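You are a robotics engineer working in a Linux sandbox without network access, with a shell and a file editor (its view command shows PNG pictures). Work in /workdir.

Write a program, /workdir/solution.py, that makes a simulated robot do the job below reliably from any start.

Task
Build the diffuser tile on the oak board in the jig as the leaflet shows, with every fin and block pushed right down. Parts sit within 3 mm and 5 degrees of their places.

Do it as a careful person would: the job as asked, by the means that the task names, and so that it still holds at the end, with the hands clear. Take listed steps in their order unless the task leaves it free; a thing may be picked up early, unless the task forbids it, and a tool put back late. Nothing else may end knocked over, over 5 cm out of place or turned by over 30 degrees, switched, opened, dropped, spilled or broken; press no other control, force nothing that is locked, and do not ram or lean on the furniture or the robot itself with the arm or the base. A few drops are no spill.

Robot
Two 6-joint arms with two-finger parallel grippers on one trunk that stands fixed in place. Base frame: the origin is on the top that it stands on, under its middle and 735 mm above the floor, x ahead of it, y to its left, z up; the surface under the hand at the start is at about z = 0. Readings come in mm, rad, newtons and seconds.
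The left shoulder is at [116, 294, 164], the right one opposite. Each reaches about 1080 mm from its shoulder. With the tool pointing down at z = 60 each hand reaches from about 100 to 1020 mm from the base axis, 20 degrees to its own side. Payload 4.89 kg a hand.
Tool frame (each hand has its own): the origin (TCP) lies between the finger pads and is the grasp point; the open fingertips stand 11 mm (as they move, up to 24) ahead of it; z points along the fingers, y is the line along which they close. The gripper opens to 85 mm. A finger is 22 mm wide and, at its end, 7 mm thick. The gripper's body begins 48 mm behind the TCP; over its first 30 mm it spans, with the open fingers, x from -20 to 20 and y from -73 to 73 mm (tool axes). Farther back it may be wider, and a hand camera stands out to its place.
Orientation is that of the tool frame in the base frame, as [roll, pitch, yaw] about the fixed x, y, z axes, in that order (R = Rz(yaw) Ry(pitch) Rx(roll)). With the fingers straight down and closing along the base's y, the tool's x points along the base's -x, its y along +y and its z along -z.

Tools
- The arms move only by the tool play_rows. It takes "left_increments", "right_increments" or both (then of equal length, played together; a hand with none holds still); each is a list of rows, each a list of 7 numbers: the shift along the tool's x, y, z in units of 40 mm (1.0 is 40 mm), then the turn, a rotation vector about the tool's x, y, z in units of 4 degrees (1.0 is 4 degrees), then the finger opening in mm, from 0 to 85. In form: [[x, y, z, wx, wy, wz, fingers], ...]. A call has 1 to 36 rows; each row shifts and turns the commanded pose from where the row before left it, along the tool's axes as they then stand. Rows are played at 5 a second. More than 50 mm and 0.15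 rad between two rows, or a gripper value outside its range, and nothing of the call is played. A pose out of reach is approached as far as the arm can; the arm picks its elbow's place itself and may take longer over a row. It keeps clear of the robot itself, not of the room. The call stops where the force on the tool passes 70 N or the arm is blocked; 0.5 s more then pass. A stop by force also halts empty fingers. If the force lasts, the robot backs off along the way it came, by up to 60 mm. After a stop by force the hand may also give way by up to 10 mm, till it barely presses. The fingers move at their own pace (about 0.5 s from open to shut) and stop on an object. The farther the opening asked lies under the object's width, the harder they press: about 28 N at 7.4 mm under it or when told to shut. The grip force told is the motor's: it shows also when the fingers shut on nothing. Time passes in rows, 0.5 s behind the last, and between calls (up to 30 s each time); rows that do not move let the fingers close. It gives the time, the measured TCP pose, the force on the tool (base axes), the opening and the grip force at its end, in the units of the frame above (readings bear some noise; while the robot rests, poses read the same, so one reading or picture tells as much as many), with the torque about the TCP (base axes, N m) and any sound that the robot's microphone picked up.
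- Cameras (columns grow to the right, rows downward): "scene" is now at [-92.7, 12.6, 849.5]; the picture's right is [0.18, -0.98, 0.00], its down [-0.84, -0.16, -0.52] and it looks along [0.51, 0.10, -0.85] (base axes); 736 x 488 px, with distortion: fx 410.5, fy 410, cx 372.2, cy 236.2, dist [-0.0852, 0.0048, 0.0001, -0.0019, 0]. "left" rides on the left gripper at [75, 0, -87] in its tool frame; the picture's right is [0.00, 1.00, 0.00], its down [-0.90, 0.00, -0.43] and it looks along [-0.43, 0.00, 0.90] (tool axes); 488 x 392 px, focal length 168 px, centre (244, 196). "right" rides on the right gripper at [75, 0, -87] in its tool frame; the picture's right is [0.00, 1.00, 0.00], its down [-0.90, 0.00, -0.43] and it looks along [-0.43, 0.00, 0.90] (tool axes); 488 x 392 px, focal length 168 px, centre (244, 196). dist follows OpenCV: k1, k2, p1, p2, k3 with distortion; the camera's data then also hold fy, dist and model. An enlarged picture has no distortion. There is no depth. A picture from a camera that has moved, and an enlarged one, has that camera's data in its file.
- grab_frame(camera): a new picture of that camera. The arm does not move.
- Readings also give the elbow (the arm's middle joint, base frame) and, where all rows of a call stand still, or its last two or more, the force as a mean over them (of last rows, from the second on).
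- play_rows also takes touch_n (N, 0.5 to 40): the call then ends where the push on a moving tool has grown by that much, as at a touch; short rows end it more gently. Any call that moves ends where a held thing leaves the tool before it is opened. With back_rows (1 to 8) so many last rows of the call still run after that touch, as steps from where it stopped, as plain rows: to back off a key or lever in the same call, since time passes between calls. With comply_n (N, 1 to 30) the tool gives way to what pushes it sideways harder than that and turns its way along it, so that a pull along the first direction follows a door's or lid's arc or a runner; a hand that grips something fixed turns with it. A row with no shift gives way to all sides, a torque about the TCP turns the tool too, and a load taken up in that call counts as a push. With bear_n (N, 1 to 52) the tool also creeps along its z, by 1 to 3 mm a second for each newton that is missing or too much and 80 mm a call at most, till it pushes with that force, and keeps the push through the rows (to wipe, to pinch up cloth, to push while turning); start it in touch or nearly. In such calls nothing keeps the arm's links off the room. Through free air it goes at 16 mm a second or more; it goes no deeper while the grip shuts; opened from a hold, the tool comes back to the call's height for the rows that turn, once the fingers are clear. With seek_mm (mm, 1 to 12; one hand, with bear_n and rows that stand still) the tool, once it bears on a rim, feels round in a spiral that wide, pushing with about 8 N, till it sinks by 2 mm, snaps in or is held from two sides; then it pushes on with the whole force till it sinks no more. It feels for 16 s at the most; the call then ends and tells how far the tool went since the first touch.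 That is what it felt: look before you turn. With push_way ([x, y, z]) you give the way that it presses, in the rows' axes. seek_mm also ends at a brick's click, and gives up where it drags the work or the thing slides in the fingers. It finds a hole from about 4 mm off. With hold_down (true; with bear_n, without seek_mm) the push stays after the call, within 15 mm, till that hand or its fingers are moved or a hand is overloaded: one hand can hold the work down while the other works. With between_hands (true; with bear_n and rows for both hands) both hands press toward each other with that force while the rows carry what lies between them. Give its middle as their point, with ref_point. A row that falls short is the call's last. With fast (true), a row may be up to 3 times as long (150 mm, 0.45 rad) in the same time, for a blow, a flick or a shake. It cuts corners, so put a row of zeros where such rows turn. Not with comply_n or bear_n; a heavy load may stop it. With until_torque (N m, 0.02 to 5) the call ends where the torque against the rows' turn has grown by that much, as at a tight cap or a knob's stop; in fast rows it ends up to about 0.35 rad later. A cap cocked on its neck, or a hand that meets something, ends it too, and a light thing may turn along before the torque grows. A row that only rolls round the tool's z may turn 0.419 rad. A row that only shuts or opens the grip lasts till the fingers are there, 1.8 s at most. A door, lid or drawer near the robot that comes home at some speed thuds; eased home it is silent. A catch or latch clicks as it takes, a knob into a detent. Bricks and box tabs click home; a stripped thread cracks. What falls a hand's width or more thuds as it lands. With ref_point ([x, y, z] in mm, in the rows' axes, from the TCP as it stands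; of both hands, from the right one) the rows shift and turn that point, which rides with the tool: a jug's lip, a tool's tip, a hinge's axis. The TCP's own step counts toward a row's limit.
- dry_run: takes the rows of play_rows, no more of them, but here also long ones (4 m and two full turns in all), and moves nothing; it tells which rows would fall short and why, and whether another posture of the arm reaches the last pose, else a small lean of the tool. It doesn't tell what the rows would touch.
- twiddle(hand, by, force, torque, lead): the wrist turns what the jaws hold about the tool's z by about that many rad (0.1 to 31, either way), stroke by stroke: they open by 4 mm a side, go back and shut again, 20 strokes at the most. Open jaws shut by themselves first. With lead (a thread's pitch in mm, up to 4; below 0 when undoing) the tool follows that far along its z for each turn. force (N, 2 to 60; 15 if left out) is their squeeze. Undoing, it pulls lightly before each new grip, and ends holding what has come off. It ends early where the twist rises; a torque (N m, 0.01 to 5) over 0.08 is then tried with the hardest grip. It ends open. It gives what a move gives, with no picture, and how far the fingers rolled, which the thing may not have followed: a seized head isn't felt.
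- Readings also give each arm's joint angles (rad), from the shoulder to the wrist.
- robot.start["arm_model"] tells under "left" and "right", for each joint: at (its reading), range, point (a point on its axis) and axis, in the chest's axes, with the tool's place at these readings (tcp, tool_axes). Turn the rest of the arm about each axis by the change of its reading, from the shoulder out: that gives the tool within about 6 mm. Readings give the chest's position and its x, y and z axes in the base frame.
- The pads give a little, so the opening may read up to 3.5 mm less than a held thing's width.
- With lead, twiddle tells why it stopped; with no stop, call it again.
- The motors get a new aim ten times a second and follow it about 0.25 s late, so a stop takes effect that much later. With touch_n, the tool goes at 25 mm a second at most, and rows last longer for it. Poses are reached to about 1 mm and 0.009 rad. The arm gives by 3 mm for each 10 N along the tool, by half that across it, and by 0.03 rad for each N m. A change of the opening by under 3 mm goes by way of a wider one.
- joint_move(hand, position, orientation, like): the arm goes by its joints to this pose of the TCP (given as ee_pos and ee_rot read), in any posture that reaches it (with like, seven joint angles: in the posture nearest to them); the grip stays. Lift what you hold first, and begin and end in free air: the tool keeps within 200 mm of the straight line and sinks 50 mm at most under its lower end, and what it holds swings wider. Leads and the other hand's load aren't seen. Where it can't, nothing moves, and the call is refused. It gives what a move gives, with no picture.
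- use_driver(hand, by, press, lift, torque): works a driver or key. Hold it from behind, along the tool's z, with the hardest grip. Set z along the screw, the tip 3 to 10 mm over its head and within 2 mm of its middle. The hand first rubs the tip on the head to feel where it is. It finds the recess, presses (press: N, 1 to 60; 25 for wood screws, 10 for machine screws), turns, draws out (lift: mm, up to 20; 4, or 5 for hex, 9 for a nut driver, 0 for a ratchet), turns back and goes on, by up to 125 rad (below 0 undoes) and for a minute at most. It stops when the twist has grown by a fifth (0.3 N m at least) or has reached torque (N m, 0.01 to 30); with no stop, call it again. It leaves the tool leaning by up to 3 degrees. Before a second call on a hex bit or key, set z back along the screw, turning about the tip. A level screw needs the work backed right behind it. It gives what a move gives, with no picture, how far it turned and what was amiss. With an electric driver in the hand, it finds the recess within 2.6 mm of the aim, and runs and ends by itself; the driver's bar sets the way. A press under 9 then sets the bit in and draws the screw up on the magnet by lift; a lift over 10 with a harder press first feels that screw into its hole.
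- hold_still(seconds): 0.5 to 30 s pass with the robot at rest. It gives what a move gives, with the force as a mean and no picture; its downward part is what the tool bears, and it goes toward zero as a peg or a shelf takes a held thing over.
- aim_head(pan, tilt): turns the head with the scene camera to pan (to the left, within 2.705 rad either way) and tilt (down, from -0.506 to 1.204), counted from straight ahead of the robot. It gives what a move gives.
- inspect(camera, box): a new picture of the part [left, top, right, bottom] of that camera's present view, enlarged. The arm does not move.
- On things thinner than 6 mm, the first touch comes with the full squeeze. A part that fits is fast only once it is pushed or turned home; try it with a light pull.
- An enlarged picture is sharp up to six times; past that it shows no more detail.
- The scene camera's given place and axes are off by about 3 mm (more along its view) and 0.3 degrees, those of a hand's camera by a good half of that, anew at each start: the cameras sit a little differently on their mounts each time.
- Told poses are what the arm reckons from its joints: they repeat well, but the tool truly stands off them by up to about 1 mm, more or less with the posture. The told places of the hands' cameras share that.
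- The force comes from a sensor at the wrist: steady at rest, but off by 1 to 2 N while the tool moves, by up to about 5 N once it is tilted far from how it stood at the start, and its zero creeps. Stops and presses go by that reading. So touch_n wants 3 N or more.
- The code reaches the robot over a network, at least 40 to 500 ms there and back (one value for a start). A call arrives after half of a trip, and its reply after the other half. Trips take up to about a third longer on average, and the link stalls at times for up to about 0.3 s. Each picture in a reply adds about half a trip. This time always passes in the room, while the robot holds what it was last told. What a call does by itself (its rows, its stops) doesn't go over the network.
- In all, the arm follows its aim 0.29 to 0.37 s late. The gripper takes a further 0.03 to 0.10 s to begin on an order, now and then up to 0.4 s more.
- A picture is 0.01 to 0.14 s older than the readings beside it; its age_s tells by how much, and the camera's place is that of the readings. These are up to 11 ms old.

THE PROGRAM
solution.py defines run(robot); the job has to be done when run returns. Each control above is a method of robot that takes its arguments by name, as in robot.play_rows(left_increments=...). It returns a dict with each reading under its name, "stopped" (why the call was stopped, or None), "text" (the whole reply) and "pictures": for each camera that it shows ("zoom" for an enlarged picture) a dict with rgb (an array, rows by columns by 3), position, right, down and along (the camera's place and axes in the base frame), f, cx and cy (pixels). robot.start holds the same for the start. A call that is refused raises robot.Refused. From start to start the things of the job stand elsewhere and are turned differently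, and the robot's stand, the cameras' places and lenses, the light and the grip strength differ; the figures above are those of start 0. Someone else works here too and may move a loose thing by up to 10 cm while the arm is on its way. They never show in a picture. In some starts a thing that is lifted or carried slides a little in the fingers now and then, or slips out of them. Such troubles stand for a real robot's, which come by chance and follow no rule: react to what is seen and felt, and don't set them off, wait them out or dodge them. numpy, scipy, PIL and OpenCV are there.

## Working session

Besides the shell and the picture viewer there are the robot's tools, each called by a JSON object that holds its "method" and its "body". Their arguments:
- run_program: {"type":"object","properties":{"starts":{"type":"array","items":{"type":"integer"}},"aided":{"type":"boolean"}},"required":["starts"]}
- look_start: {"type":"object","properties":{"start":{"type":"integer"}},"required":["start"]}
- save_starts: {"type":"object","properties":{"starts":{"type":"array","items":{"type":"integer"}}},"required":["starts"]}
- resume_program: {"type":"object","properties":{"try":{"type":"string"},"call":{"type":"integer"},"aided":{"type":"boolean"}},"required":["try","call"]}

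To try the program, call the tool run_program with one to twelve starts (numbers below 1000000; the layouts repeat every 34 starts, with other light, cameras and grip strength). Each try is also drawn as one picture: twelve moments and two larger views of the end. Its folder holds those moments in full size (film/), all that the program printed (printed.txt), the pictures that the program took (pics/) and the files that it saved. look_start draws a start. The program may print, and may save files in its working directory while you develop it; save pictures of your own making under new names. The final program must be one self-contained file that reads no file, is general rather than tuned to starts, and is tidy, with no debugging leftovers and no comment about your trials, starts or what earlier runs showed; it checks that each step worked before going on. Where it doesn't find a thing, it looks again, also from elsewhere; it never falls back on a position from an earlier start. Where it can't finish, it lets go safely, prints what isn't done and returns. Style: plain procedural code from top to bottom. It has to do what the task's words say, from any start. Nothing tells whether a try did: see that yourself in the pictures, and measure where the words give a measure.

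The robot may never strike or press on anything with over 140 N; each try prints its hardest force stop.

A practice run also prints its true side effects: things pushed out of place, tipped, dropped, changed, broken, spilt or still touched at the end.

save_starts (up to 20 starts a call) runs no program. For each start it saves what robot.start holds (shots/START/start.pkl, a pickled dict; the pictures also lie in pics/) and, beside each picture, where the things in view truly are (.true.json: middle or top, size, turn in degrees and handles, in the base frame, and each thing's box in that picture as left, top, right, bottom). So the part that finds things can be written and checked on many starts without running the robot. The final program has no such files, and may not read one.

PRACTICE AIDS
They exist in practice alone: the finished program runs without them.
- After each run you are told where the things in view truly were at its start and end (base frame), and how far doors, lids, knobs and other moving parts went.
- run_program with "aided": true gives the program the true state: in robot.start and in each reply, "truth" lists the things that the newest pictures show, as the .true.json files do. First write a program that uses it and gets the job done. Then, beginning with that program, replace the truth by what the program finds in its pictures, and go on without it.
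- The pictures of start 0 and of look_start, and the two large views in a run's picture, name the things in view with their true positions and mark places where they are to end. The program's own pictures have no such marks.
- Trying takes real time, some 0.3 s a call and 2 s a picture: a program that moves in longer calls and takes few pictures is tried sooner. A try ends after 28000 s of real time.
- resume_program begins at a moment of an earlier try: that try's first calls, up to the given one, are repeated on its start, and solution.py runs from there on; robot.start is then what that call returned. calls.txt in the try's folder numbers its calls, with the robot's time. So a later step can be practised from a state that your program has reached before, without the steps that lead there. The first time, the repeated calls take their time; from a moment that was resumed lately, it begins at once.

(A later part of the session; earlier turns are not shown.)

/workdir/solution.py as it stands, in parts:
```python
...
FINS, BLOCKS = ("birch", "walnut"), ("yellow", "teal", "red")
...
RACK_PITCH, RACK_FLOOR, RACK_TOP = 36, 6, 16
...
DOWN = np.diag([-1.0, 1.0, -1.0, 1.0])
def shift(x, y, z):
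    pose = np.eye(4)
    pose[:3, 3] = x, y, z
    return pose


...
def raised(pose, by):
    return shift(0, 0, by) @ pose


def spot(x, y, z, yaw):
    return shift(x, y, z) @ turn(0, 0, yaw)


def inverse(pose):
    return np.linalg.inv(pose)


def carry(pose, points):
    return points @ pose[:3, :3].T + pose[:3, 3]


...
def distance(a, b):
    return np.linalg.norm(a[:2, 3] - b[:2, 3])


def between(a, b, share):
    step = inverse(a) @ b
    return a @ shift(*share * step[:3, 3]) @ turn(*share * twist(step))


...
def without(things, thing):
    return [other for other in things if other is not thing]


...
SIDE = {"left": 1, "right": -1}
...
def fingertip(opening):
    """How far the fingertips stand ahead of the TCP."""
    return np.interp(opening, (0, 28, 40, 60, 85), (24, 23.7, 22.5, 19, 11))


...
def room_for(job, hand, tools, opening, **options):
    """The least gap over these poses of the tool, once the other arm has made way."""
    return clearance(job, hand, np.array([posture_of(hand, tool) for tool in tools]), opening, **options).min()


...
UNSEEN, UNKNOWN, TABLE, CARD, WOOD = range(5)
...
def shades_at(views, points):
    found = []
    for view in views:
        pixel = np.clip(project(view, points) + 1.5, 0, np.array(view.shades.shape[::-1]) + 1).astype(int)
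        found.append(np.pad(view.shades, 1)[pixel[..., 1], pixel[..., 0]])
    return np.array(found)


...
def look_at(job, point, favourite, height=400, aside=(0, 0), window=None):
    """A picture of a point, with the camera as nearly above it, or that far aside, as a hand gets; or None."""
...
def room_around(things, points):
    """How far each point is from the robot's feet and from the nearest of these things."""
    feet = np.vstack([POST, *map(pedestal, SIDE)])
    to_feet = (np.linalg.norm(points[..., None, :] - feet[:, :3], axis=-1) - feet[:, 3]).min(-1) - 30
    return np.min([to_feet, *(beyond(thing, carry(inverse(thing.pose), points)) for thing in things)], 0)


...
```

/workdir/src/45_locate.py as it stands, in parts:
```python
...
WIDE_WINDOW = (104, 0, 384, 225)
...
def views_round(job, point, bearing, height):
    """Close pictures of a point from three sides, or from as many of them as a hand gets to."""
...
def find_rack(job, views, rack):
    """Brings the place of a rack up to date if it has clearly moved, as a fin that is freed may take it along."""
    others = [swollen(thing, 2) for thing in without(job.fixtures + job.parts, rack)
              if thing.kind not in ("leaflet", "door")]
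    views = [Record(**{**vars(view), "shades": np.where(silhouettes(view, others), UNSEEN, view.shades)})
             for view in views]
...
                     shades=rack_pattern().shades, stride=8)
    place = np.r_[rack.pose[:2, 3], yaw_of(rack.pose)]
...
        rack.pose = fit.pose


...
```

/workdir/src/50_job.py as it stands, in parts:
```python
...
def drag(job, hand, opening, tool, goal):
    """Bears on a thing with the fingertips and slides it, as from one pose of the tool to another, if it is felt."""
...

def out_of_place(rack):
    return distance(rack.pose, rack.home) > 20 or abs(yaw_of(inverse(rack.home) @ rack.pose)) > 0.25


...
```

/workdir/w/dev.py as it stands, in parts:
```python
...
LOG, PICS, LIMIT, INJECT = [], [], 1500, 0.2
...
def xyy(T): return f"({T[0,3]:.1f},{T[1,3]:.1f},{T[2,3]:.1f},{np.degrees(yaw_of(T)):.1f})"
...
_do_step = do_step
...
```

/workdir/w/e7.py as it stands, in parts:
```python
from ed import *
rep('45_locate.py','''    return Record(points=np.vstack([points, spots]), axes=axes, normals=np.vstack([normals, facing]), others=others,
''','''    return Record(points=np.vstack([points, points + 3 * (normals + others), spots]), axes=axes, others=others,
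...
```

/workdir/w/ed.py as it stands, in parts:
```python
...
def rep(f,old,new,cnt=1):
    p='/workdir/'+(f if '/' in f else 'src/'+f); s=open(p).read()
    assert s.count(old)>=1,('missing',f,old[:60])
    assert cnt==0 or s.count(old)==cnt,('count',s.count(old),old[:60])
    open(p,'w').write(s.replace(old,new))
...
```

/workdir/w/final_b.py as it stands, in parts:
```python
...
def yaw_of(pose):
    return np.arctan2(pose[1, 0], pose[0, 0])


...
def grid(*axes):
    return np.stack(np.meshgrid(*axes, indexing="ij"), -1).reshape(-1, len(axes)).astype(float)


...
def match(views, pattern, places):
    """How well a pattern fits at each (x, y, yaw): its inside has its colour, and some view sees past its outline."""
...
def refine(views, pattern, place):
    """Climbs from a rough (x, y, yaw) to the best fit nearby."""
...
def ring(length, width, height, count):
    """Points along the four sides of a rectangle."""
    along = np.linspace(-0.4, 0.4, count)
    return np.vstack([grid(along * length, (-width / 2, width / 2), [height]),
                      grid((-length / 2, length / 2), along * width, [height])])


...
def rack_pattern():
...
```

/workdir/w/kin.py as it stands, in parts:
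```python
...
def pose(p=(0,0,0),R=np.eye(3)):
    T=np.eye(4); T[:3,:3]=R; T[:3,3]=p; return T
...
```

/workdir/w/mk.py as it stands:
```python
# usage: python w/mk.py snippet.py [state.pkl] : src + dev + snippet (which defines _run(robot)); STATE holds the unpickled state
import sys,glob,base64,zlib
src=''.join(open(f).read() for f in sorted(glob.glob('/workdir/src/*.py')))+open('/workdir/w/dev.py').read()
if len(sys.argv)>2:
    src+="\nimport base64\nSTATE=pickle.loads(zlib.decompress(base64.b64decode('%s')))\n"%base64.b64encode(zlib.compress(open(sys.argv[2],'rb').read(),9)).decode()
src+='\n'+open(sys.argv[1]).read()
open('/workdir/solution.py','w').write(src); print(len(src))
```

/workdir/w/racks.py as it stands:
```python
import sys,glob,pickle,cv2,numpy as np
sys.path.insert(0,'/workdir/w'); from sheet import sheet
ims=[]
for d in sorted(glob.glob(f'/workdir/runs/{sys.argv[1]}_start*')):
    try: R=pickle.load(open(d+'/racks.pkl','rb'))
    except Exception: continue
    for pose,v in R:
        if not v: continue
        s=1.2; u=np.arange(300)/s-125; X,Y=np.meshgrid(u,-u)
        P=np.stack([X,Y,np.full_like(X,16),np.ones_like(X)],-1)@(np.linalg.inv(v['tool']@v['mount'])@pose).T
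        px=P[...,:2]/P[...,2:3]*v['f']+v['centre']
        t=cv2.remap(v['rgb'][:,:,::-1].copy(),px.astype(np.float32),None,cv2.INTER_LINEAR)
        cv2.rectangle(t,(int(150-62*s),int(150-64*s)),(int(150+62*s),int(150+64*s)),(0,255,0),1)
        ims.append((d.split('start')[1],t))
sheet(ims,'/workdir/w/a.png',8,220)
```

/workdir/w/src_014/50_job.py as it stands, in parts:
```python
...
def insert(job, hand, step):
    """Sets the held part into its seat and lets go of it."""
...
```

View /workdir/w/b.png

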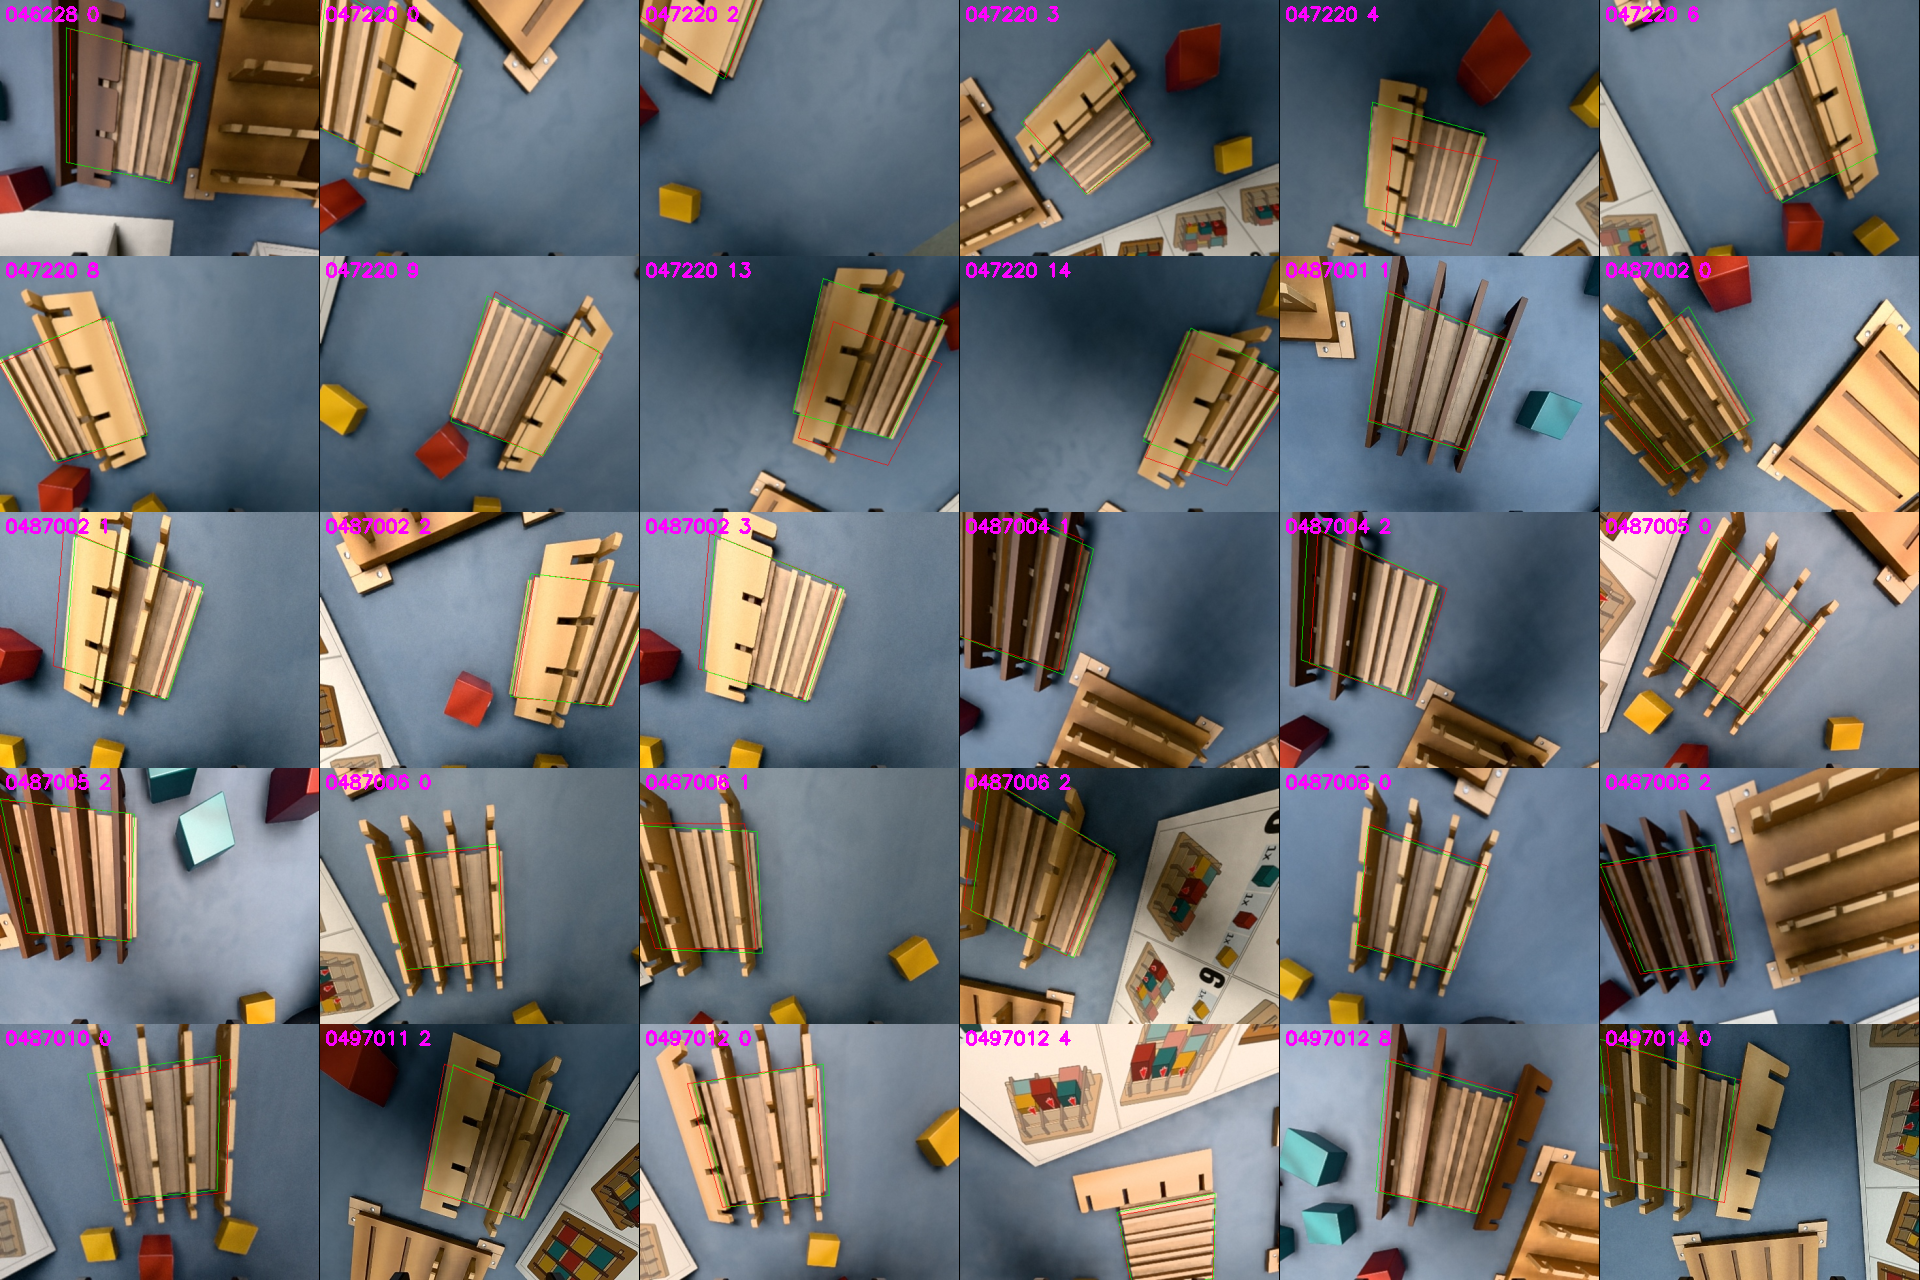

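```bash
cd /workdir && python3 - <<'EOF'
import sys; sys.path.insert(0,'/workdir/w')
from ed import rep
rep('45_locate.py','''    pattern = Record(inside=np.vstack([ring(112, 116, 10, 7), ring(60, 60, 10, 3)]), around=ring(138, 142, 10, 7),
                     shades=rack_pattern().shades, stride=8)
    place = np.r_[rack.pose[:2, 3], yaw_of(rack.pose)]
    places = place + grid(*[np.arange(-112, 113, 8)] * 2, np.arange(-4, 5) * 0.12)
    fit = refine(views, pattern, places[match(views, pattern, places).argmax()])
    if fit.score > max(0.7, match(views, pattern, place[None])[0] + 0.2):
        rack.pose = fit.pose
''','''    pattern = Record(inside=np.vstack([ring(108, 118, 10, 7), ring(60, 60, 10, 3)]), around=ring(142, 154, 10, 7),
                     shades=rack_pattern().shades, stride=8)
    place = np.r_[rack.pose[:2, 3], yaw_of(rack.pose)]
    moves = grid(*[np.arange(-112, 113, 8)] * 2, np.arange(-4, 5) * 0.12)
    scores = match(views, pattern, place + moves) - np.linalg.norm(moves * (1, 1, 60), axis=1) / 500
    fit = refine(views, pattern, place + moves[scores.argmax()])
    if fit.score > 0.7 and scores.max() > match(views, pattern, place[None])[0] + 0.2:
        rack.pose = fit.pose
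''')
s=open('/workdir/src/50_job.py').read().replace('astray','out_of_place'); open('/workdir/src/50_job.py','w').write(s)
EOF
OMP_NUM_THREADS=1 OPENBLAS_NUM_THREADS=1 timeout 200 python3 w/t75.py
```

```text
202 checks
046_start228 0 moved to [-1.6  6.6] 1 (0.4s)
047_start220 4 moved to [28.5 30.8] -3 (0.3s)
047_start220 6 moved to [47.8 34.4] -3 (0.4s)
047_start220 9 moved to [50.6 49.8] -0 (0.4s)
047_start220 13 moved to [80.  62.1] 3 (0.2s)
047_start220 14 moved to [98.5 76.7] 4 (0.3s)
049_start7011 4 moved to [-0.8 -8.9] 1 (0.2s)
049_start7011 6 moved to [-4.5 -8.5] 2 (0.3s)
049_start7012 1 moved to [-0.7 -8.6] -1 (0.4s)
049_start7012 3 moved to [0.4 2.7] -1 (0.2s)
049_start7012 8 moved to [-2.7  6.9] 0 (0.2s)
049_start7015 1 moved to [-1.6  7.4] 3 (0.2s)
049_start7015 8 moved to [-2.   8.3] 1 (0.2s)
049_start7019 3 moved to [ -5.9 -27. ] -1 (0.4s)
049_start7019 5 moved to [0.9 5.9] -1 (0.1s)
049_start7019 8 moved to [-33.   36.8] 18 (0.4s)
049_start7019 9 moved to [-41.   69.6] 15 (0.2s)
050_start7012 0 moved to [ 1.8 -6.7] 1 (0.3s)
050_start7012 1 moved to [  2.1 -12.2] -0 (0.4s)
050_start7012 4 moved to [ -2.4 -24. ] -1 (0.4s)
050_start7012 9 moved to [-1.7 -5.7] -1 (0.2s)
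050_start7019 15 moved to [76.1  0.9] 0 (0.2s)
050_start7019 18 moved to [ 80.6 -13.7] -12 (0.4s)
050_start7022 0 moved to [-2.  -7.1] 2 (0.2s)
050_start7022 9 moved to [16.3  6.5] 0 (0.2s)
050_start7022 10 moved to [18.2 -7.5] -3 (0.2s)
050_start7022 11 moved to [-13.6 -12.3] 4 (0.1s)
050_start7022 12 moved to [ 15.7 -12.3] -6 (0.1s)
050_start7022 13 moved to [  2.8 -13.9] -5 (0.1s)
050_start7022 14 moved to [ 12.1 -13.4] 3 (0.1s)
050_start7022 18 moved to [38.8 -9.7] -10 (0.1s)
050_start7023 1 moved to [ 0.3 -3.4] 0 (0.4s)
050_start7024 5 moved to [-0.5 10.3] -2 (0.3s)
050_start7025 0 moved to [2.1 8.4] 0 (0.2s)
050_start7026 2 moved to [ 0.8 16. ] 0 (0.3s)
050_start7026 3 moved to [-0.9 -3.2] 0 (0.1s)
```

View /workdir/w/b.png

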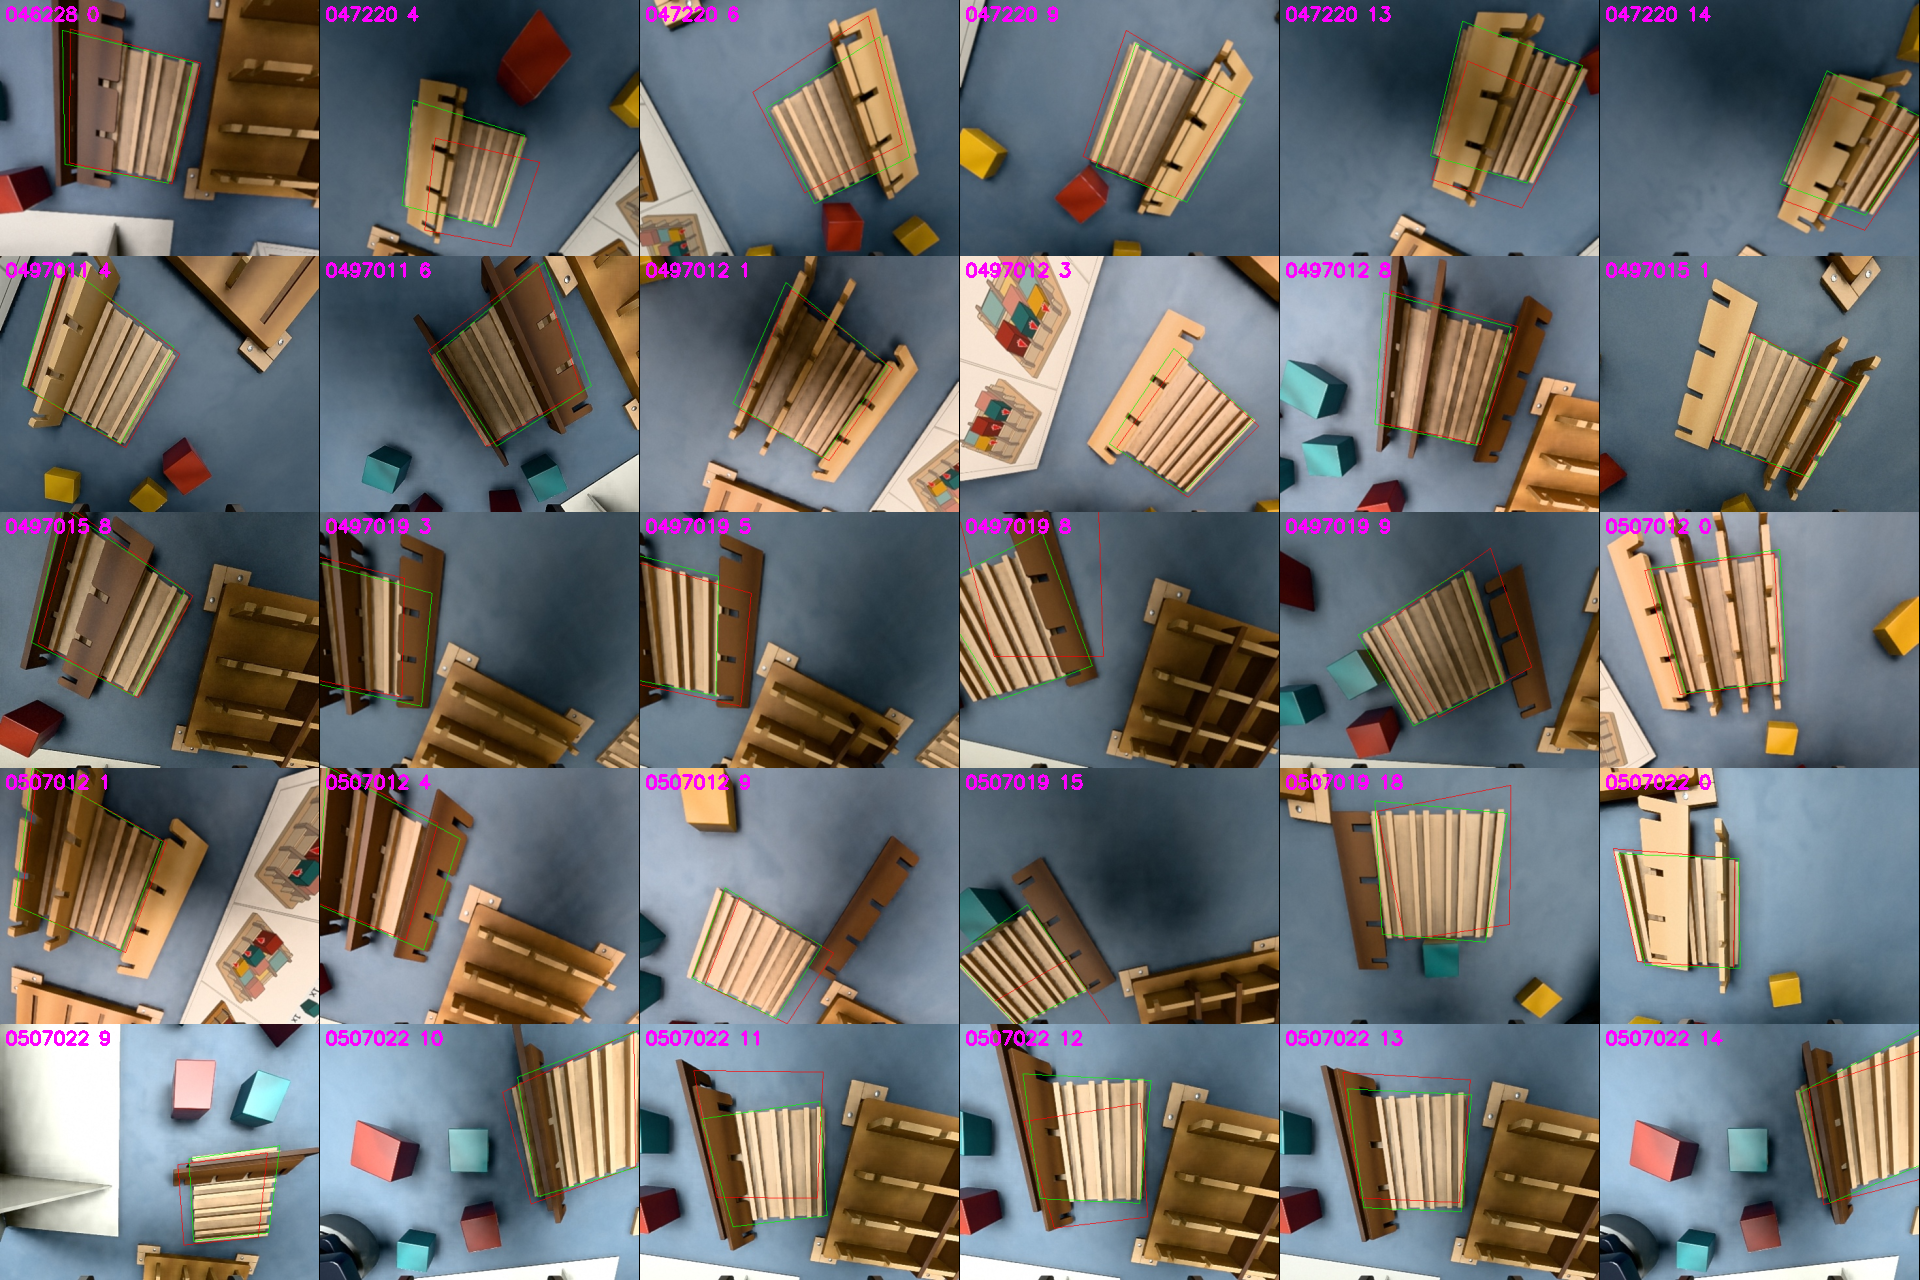

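```bash
cd /workdir && python3 - <<'EOF'
import sys; sys.path.insert(0,'/workdir/w')
from ed import rep
rep('45_locate.py','''    place = np.r_[rack.pose[:2, 3], yaw_of(rack.pose)]
    moves = grid(*[np.arange(-112, 113, 8)] * 2, np.arange(-4, 5) * 0.12)
    scores = match(views, pattern, place + moves) - np.linalg.norm(moves * (1, 1, 60), axis=1) / 500
    fit = refine(views, pattern, place + moves[scores.argmax()])
    if fit.score > 0.7 and scores.max() > match(views, pattern, place[None])[0] + 0.2:
        rack.pose = fit.pose
''','''    if (shades_at(views, carry(rack.pose, pattern.inside)) == TABLE).any(0).mean() > 0.11:
        place = np.r_[rack.pose[:2, 3], yaw_of(rack.pose)]
        moves = grid(*[np.arange(-112, 113, 8)] * 2, np.arange(-4, 5) * 0.12)
        scores = match(views, pattern, place + moves) - np.linalg.norm(moves * (1, 1, 60), axis=1) / 500
        fit = refine(views, pattern, place + moves[scores.argmax()])
        if fit.score > max(0.7, match(views, pattern, place[None])[0] + 0.2):
            rack.pose = fit.pose
''')
rep('45_locate.py','''"""Brings the place of a rack up to date if it has clearly moved, as a fin that is freed may take it along."""''','''"""Finds a rack anew if bare table shows where it stood, as a fin that is being freed may take it along."""''')
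EOF
OMP_NUM_THREADS=1 OPENBLAS_NUM_THREADS=1 timeout 100 python3 w/t75.py
cat > w/s5.py <<'EOF'
INJECT = 0; LIMIT = 300
_steps = build_steps
def do_step(job, step):
    if step.kind == 'birch': return _do_step(job, step)
    if step.name != 'walnut fin 1': return
    rack = max(job.racks, key=lambda r: min(distance(r.pose, p.pose) for p in job.parts if p.kind in FINS))
    rim = ring(124, 136, 8, 7); things = without(job.fixtures + job.parts, rack)
    goals = [rack.pose @ spot(70 * np.cos(a), 70 * np.sin(a), 0, t) for a in np.arange(12) * np.pi / 6 for t in (0.35, -0.35)]
    goals.sort(key=lambda g: -min(room_around(things, carry(between(rack.pose, g, s), rim)).min() for s in (0.5, 1)))
    for g, hand, facing in itertools.product(goals[:3], job.builders + list(SIDE), (1, -1)):
        contact = spot(0, 0, RACK_TOP, facing * np.pi / 2) @ DOWN @ shift(0, 0, -fingertip(60))
        if room_for(job, hand, [raised(p @ contact, r) for p in (rack.pose, g) for r in (4, 80)], 60, skip=rack) > 1:
            drag(job, hand, 60, rack.pose @ contact, g @ contact)
            print('shoved', xyy(inverse(rack.home) @ g))
            find_rack(job, views_round(job, rack.pose[:3, 3], 0, 200), rack)
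            print('seen', xyy(inverse(rack.home) @ rack.pose))
            break
_finish = finish
def finish(job):
    _finish(job); out = []
    for rack in job.racks:
        print('end', xyy(inverse(rack.home) @ rack.pose))
        out.append((rack.home, look_at(job, rack.home[:3, 3], 'left', 260, (0, 0), WIDE_WINDOW)))
    pickle.dump([(p, v and vars(v)) for p, v in out], open('racks.pkl', 'wb'))
EOF
sh w/build.sh && cp solution.py w/final_c.py && awk 'length>120' solution.py && python3 -m pyflakes solution.py 2>&1 | head; python3 w/mk.py w/s5.py
```

```text
202 checks
047_start220 4 moved to [28.5 30.8] -3 (0.4s)
047_start220 6 moved to [47.8 34.4] -3 (0.3s)
047_start220 10 moved to [52.  48.3] -5 (0.2s)
047_start220 13 moved to [79.7 62.1] 2 (0.2s)
047_start220 15 moved to [100.1  71.3] 2 (0.2s)
049_start7011 4 moved to [-0.8 -8.9] 1 (0.3s)
049_start7019 8 moved to [-32.6  34.6] 8 (0.5s)
050_start7019 15 moved to [76.1  0.9] 0 (0.1s)
050_start7019 18 moved to [ 80.6 -13.7] -12 (0.1s)
050_start7022 9 moved to [16.3  6.5] 0 (0.2s)
050_start7022 10 moved to [18.2 -7.5] -3 (0.2s)
050_start7022 11 moved to [-13.6 -12.3] 4 (0.2s)
050_start7022 12 moved to [ 15.7 -12.3] -6 (0.1s)
050_start7022 13 moved to [  2.8 -13.9] -5 (0.1s)
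050_start7022 14 moved to [ 12.1 -13.4] 3 (0.1s)
050_start7022 18 moved to [38.8 -9.7] -10 (0.1s)
1692 solution.py
python3.13: No module named pyflakes
97347
```

{"method": "run_program", "body": {"starts": [7019,7025], "aided": true}}

```text
start 7019: the program ran to its end; ended at 332 s after 158 calls; force stops 0; side effects: none; picture: runs/051_start7019/film.png
truly, at the start (base frame, mm): birch fin middle [801.0, 254.0, 29.0], turned 178.0 degrees; walnut fin middle [415.0, 154.0, 26.0], turned -75.0 degrees; birch fin middle [800.0, 218.0, 29.0], turned 178.0 degrees; walnut fin middle [381.0, 145.0, 26.0], turned -75.0 degrees; birch fin middle [799.0, 182.0, 29.0], turned 178.0 degrees; walnut fin middle [346.0, 135.0, 26.0], turned -75.0 degrees; birch fin middle [798.0, 146.0, 29.0], turned 178.0 degrees; walnut fin middle [311.0, 126.0, 26.0], turned -75.0 degrees; medium teal block middle [243.0, 82.0, 23.0], turned -175.0 degrees; short yellow block middle [874.0, 62.0, 13.0], turned -152.0 degrees; tall red block middle [153.0, 145.0, 32.0], turned 175.0 degrees; short yellow block middle [948.0, 40.0, 13.0], turned -168.0 degrees; tall red block middle [240.0, -4.0, 32.0], turned -75.0 degrees; medium teal block middle [139.0, 21.0, 23.0], turned -173.0 degrees; tall red block middle [1026.0, 26.0, 32.0], turned 136.0 degrees; medium teal block middle [350.0, 270.0, 23.0], turned 177.0 degrees
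truly, at the end (base frame, mm): birch fin middle [580.0, 146.0, 35.0], turned -180.0 degrees; walnut fin middle [415.0, 154.0, 26.0], turned -75.0 degrees; birch fin middle [581.0, 98.0, 35.0], turned 180.0 degrees; walnut fin middle [381.0, 145.0, 26.0], turned -75.0 degrees; birch fin middle [581.0, 51.0, 35.0], turned -180.0 degrees; walnut fin middle [346.0, 135.0, 26.0], turned -75.0 degrees; birch fin middle [581.0, 4.0, 35.0], turned -180.0 degrees; walnut fin middle [311.0, 126.0, 26.0], turned -75.0 degrees; medium teal block middle [243.0, 82.0, 23.0], turned -175.0 degrees; short yellow block middle [874.0, 62.0, 13.0], turned -152.0 degrees; tall red block middle [153.0, 145.0, 32.0], turned 175.0 degrees; short yellow block middle [948.0, 40.0, 13.0], turned -168.0 degrees; tall red block middle [240.0, -4.0, 32.0], turned -75.0 degrees; medium teal block middle [139.0, 21.0, 23.0], turned -173.0 degrees; tall red block middle [1026.0, 26.0, 32.0], turned 136.0 degrees; medium teal block middle [350.0, 270.0, 23.0], turned 177.0 degrees
shoved (-35.0,-60.6,0.0,20.1)
seen (-28.1,-54.0,0.0,20.1)
The tile is built.
end (-9.6,-3.8,0.0,5.9)
end (0.0,0.0,0.0,0.0)
calls 158 pics 30 [112  242.1]

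start 7025: the program ran to its end; ended at 317 s after 160 calls; force stops 0; side effects: none; picture: runs/051_start7025/film.png
truly, at the start (base frame, mm): birch fin middle [185.0, 351.0, 29.0], turned -95.0 degrees; walnut fin middle [233.0, -29.0, 26.0], turned -8.0 degrees; birch fin middle [220.0, 347.0, 29.0], turned -95.0 degrees; walnut fin middle [228.0, -64.0, 26.0], turned -8.0 degrees; birch fin middle [256.0, 344.0, 29.0], turned -95.0 degrees; walnut fin middle [223.0, -100.0, 26.0], turned -8.0 degrees; birch fin middle [292.0, 341.0, 29.0], turned -95.0 degrees; walnut fin middle [218.0, -136.0, 26.0], turned -8.0 degrees; medium teal block middle [297.0, -228.0, 23.0], turned -71.0 degrees; short yellow block middle [322.0, 469.0, 13.0], turned -60.0 degrees; tall red block middle [308.0, -322.0, 32.0], turned -101.0 degrees; short yellow block middle [413.0, 508.0, 13.0], turned -90.0 degrees; tall red block middle [373.0, -157.0, 32.0], turned -92.0 degrees; medium teal block middle [397.0, -286.0, 23.0], turned -59.0 degrees; tall red block middle [376.0, 397.0, 32.0], turned -86.0 degrees; medium teal block middle [184.0, -209.0, 23.0], turned -91.0 degrees
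truly, at the end (base frame, mm): birch fin middle [255.0, 130.0, 35.0], turned -90.0 degrees; walnut fin middle [233.0, -29.0, 26.0], turned -8.0 degrees; birch fin middle [301.0, 130.0, 35.0], turned -90.0 degrees; walnut fin middle [228.0, -64.0, 26.0], turned -8.0 degrees; birch fin middle [348.0, 130.0, 35.0], turned -90.0 degrees; walnut fin middle [223.0, -100.0, 26.0], turned -8.0 degrees; birch fin middle [396.0, 130.0, 35.0], turned -90.0 degrees; walnut fin middle [218.0, -136.0, 26.0], turned -8.0 degrees; medium teal block middle [297.0, -228.0, 23.0], turned -71.0 degrees; short yellow block middle [322.0, 469.0, 13.0], turned -60.0 degrees; tall red block middle [308.0, -322.0, 32.0], turned -101.0 degrees; short yellow block middle [413.0, 508.0, 13.0], turned -90.0 degrees; tall red block middle [373.0, -157.0, 32.0], turned -92.0 degrees; medium teal block middle [397.0, -286.0, 23.0], turned -59.0 degrees; tall red block middle [394.0, 400.0, 32.0], turned -58.0 degrees; medium teal block middle [184.0, -209.0, 23.0], turned -91.0 degrees
shoved (0.0,-70.0,0.0,-20.1)
seen (2.2,-61.6,0.0,-16.3)
The tile is built.
end (2.1,-5.2,0.0,-4.0)
end (0.0,0.0,0.0,0.0)
calls 160 pics 28 [123  242.8]
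```

```bash
cd /workdir && cp w/final_a.py solution.py; python3 w/racks.py 051
```

```text
(no output)
```

View /workdir/w/a.png

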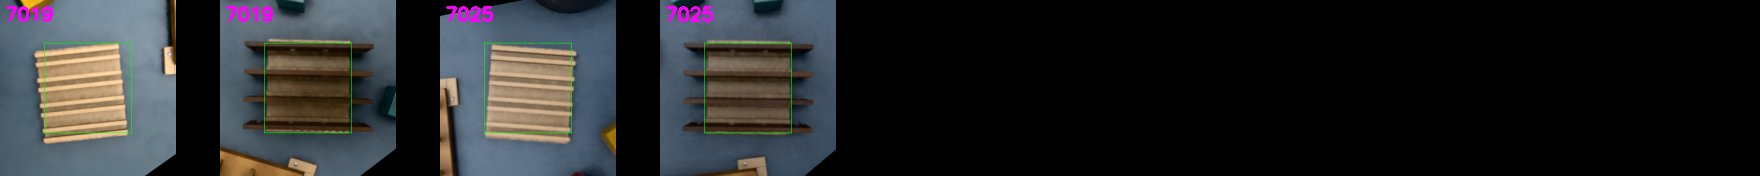

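```bash
cd /workdir && cp w/final_c.py solution.py && cp -r src w/src_c && md5sum solution.py && python3 -c "import ast;ast.parse(open('solution.py').read())" && grep -c "pickle\|open(\|truth" solution.py
```

```text
948e7b0340e530a9ece58af24743d423  solution.py
0
```

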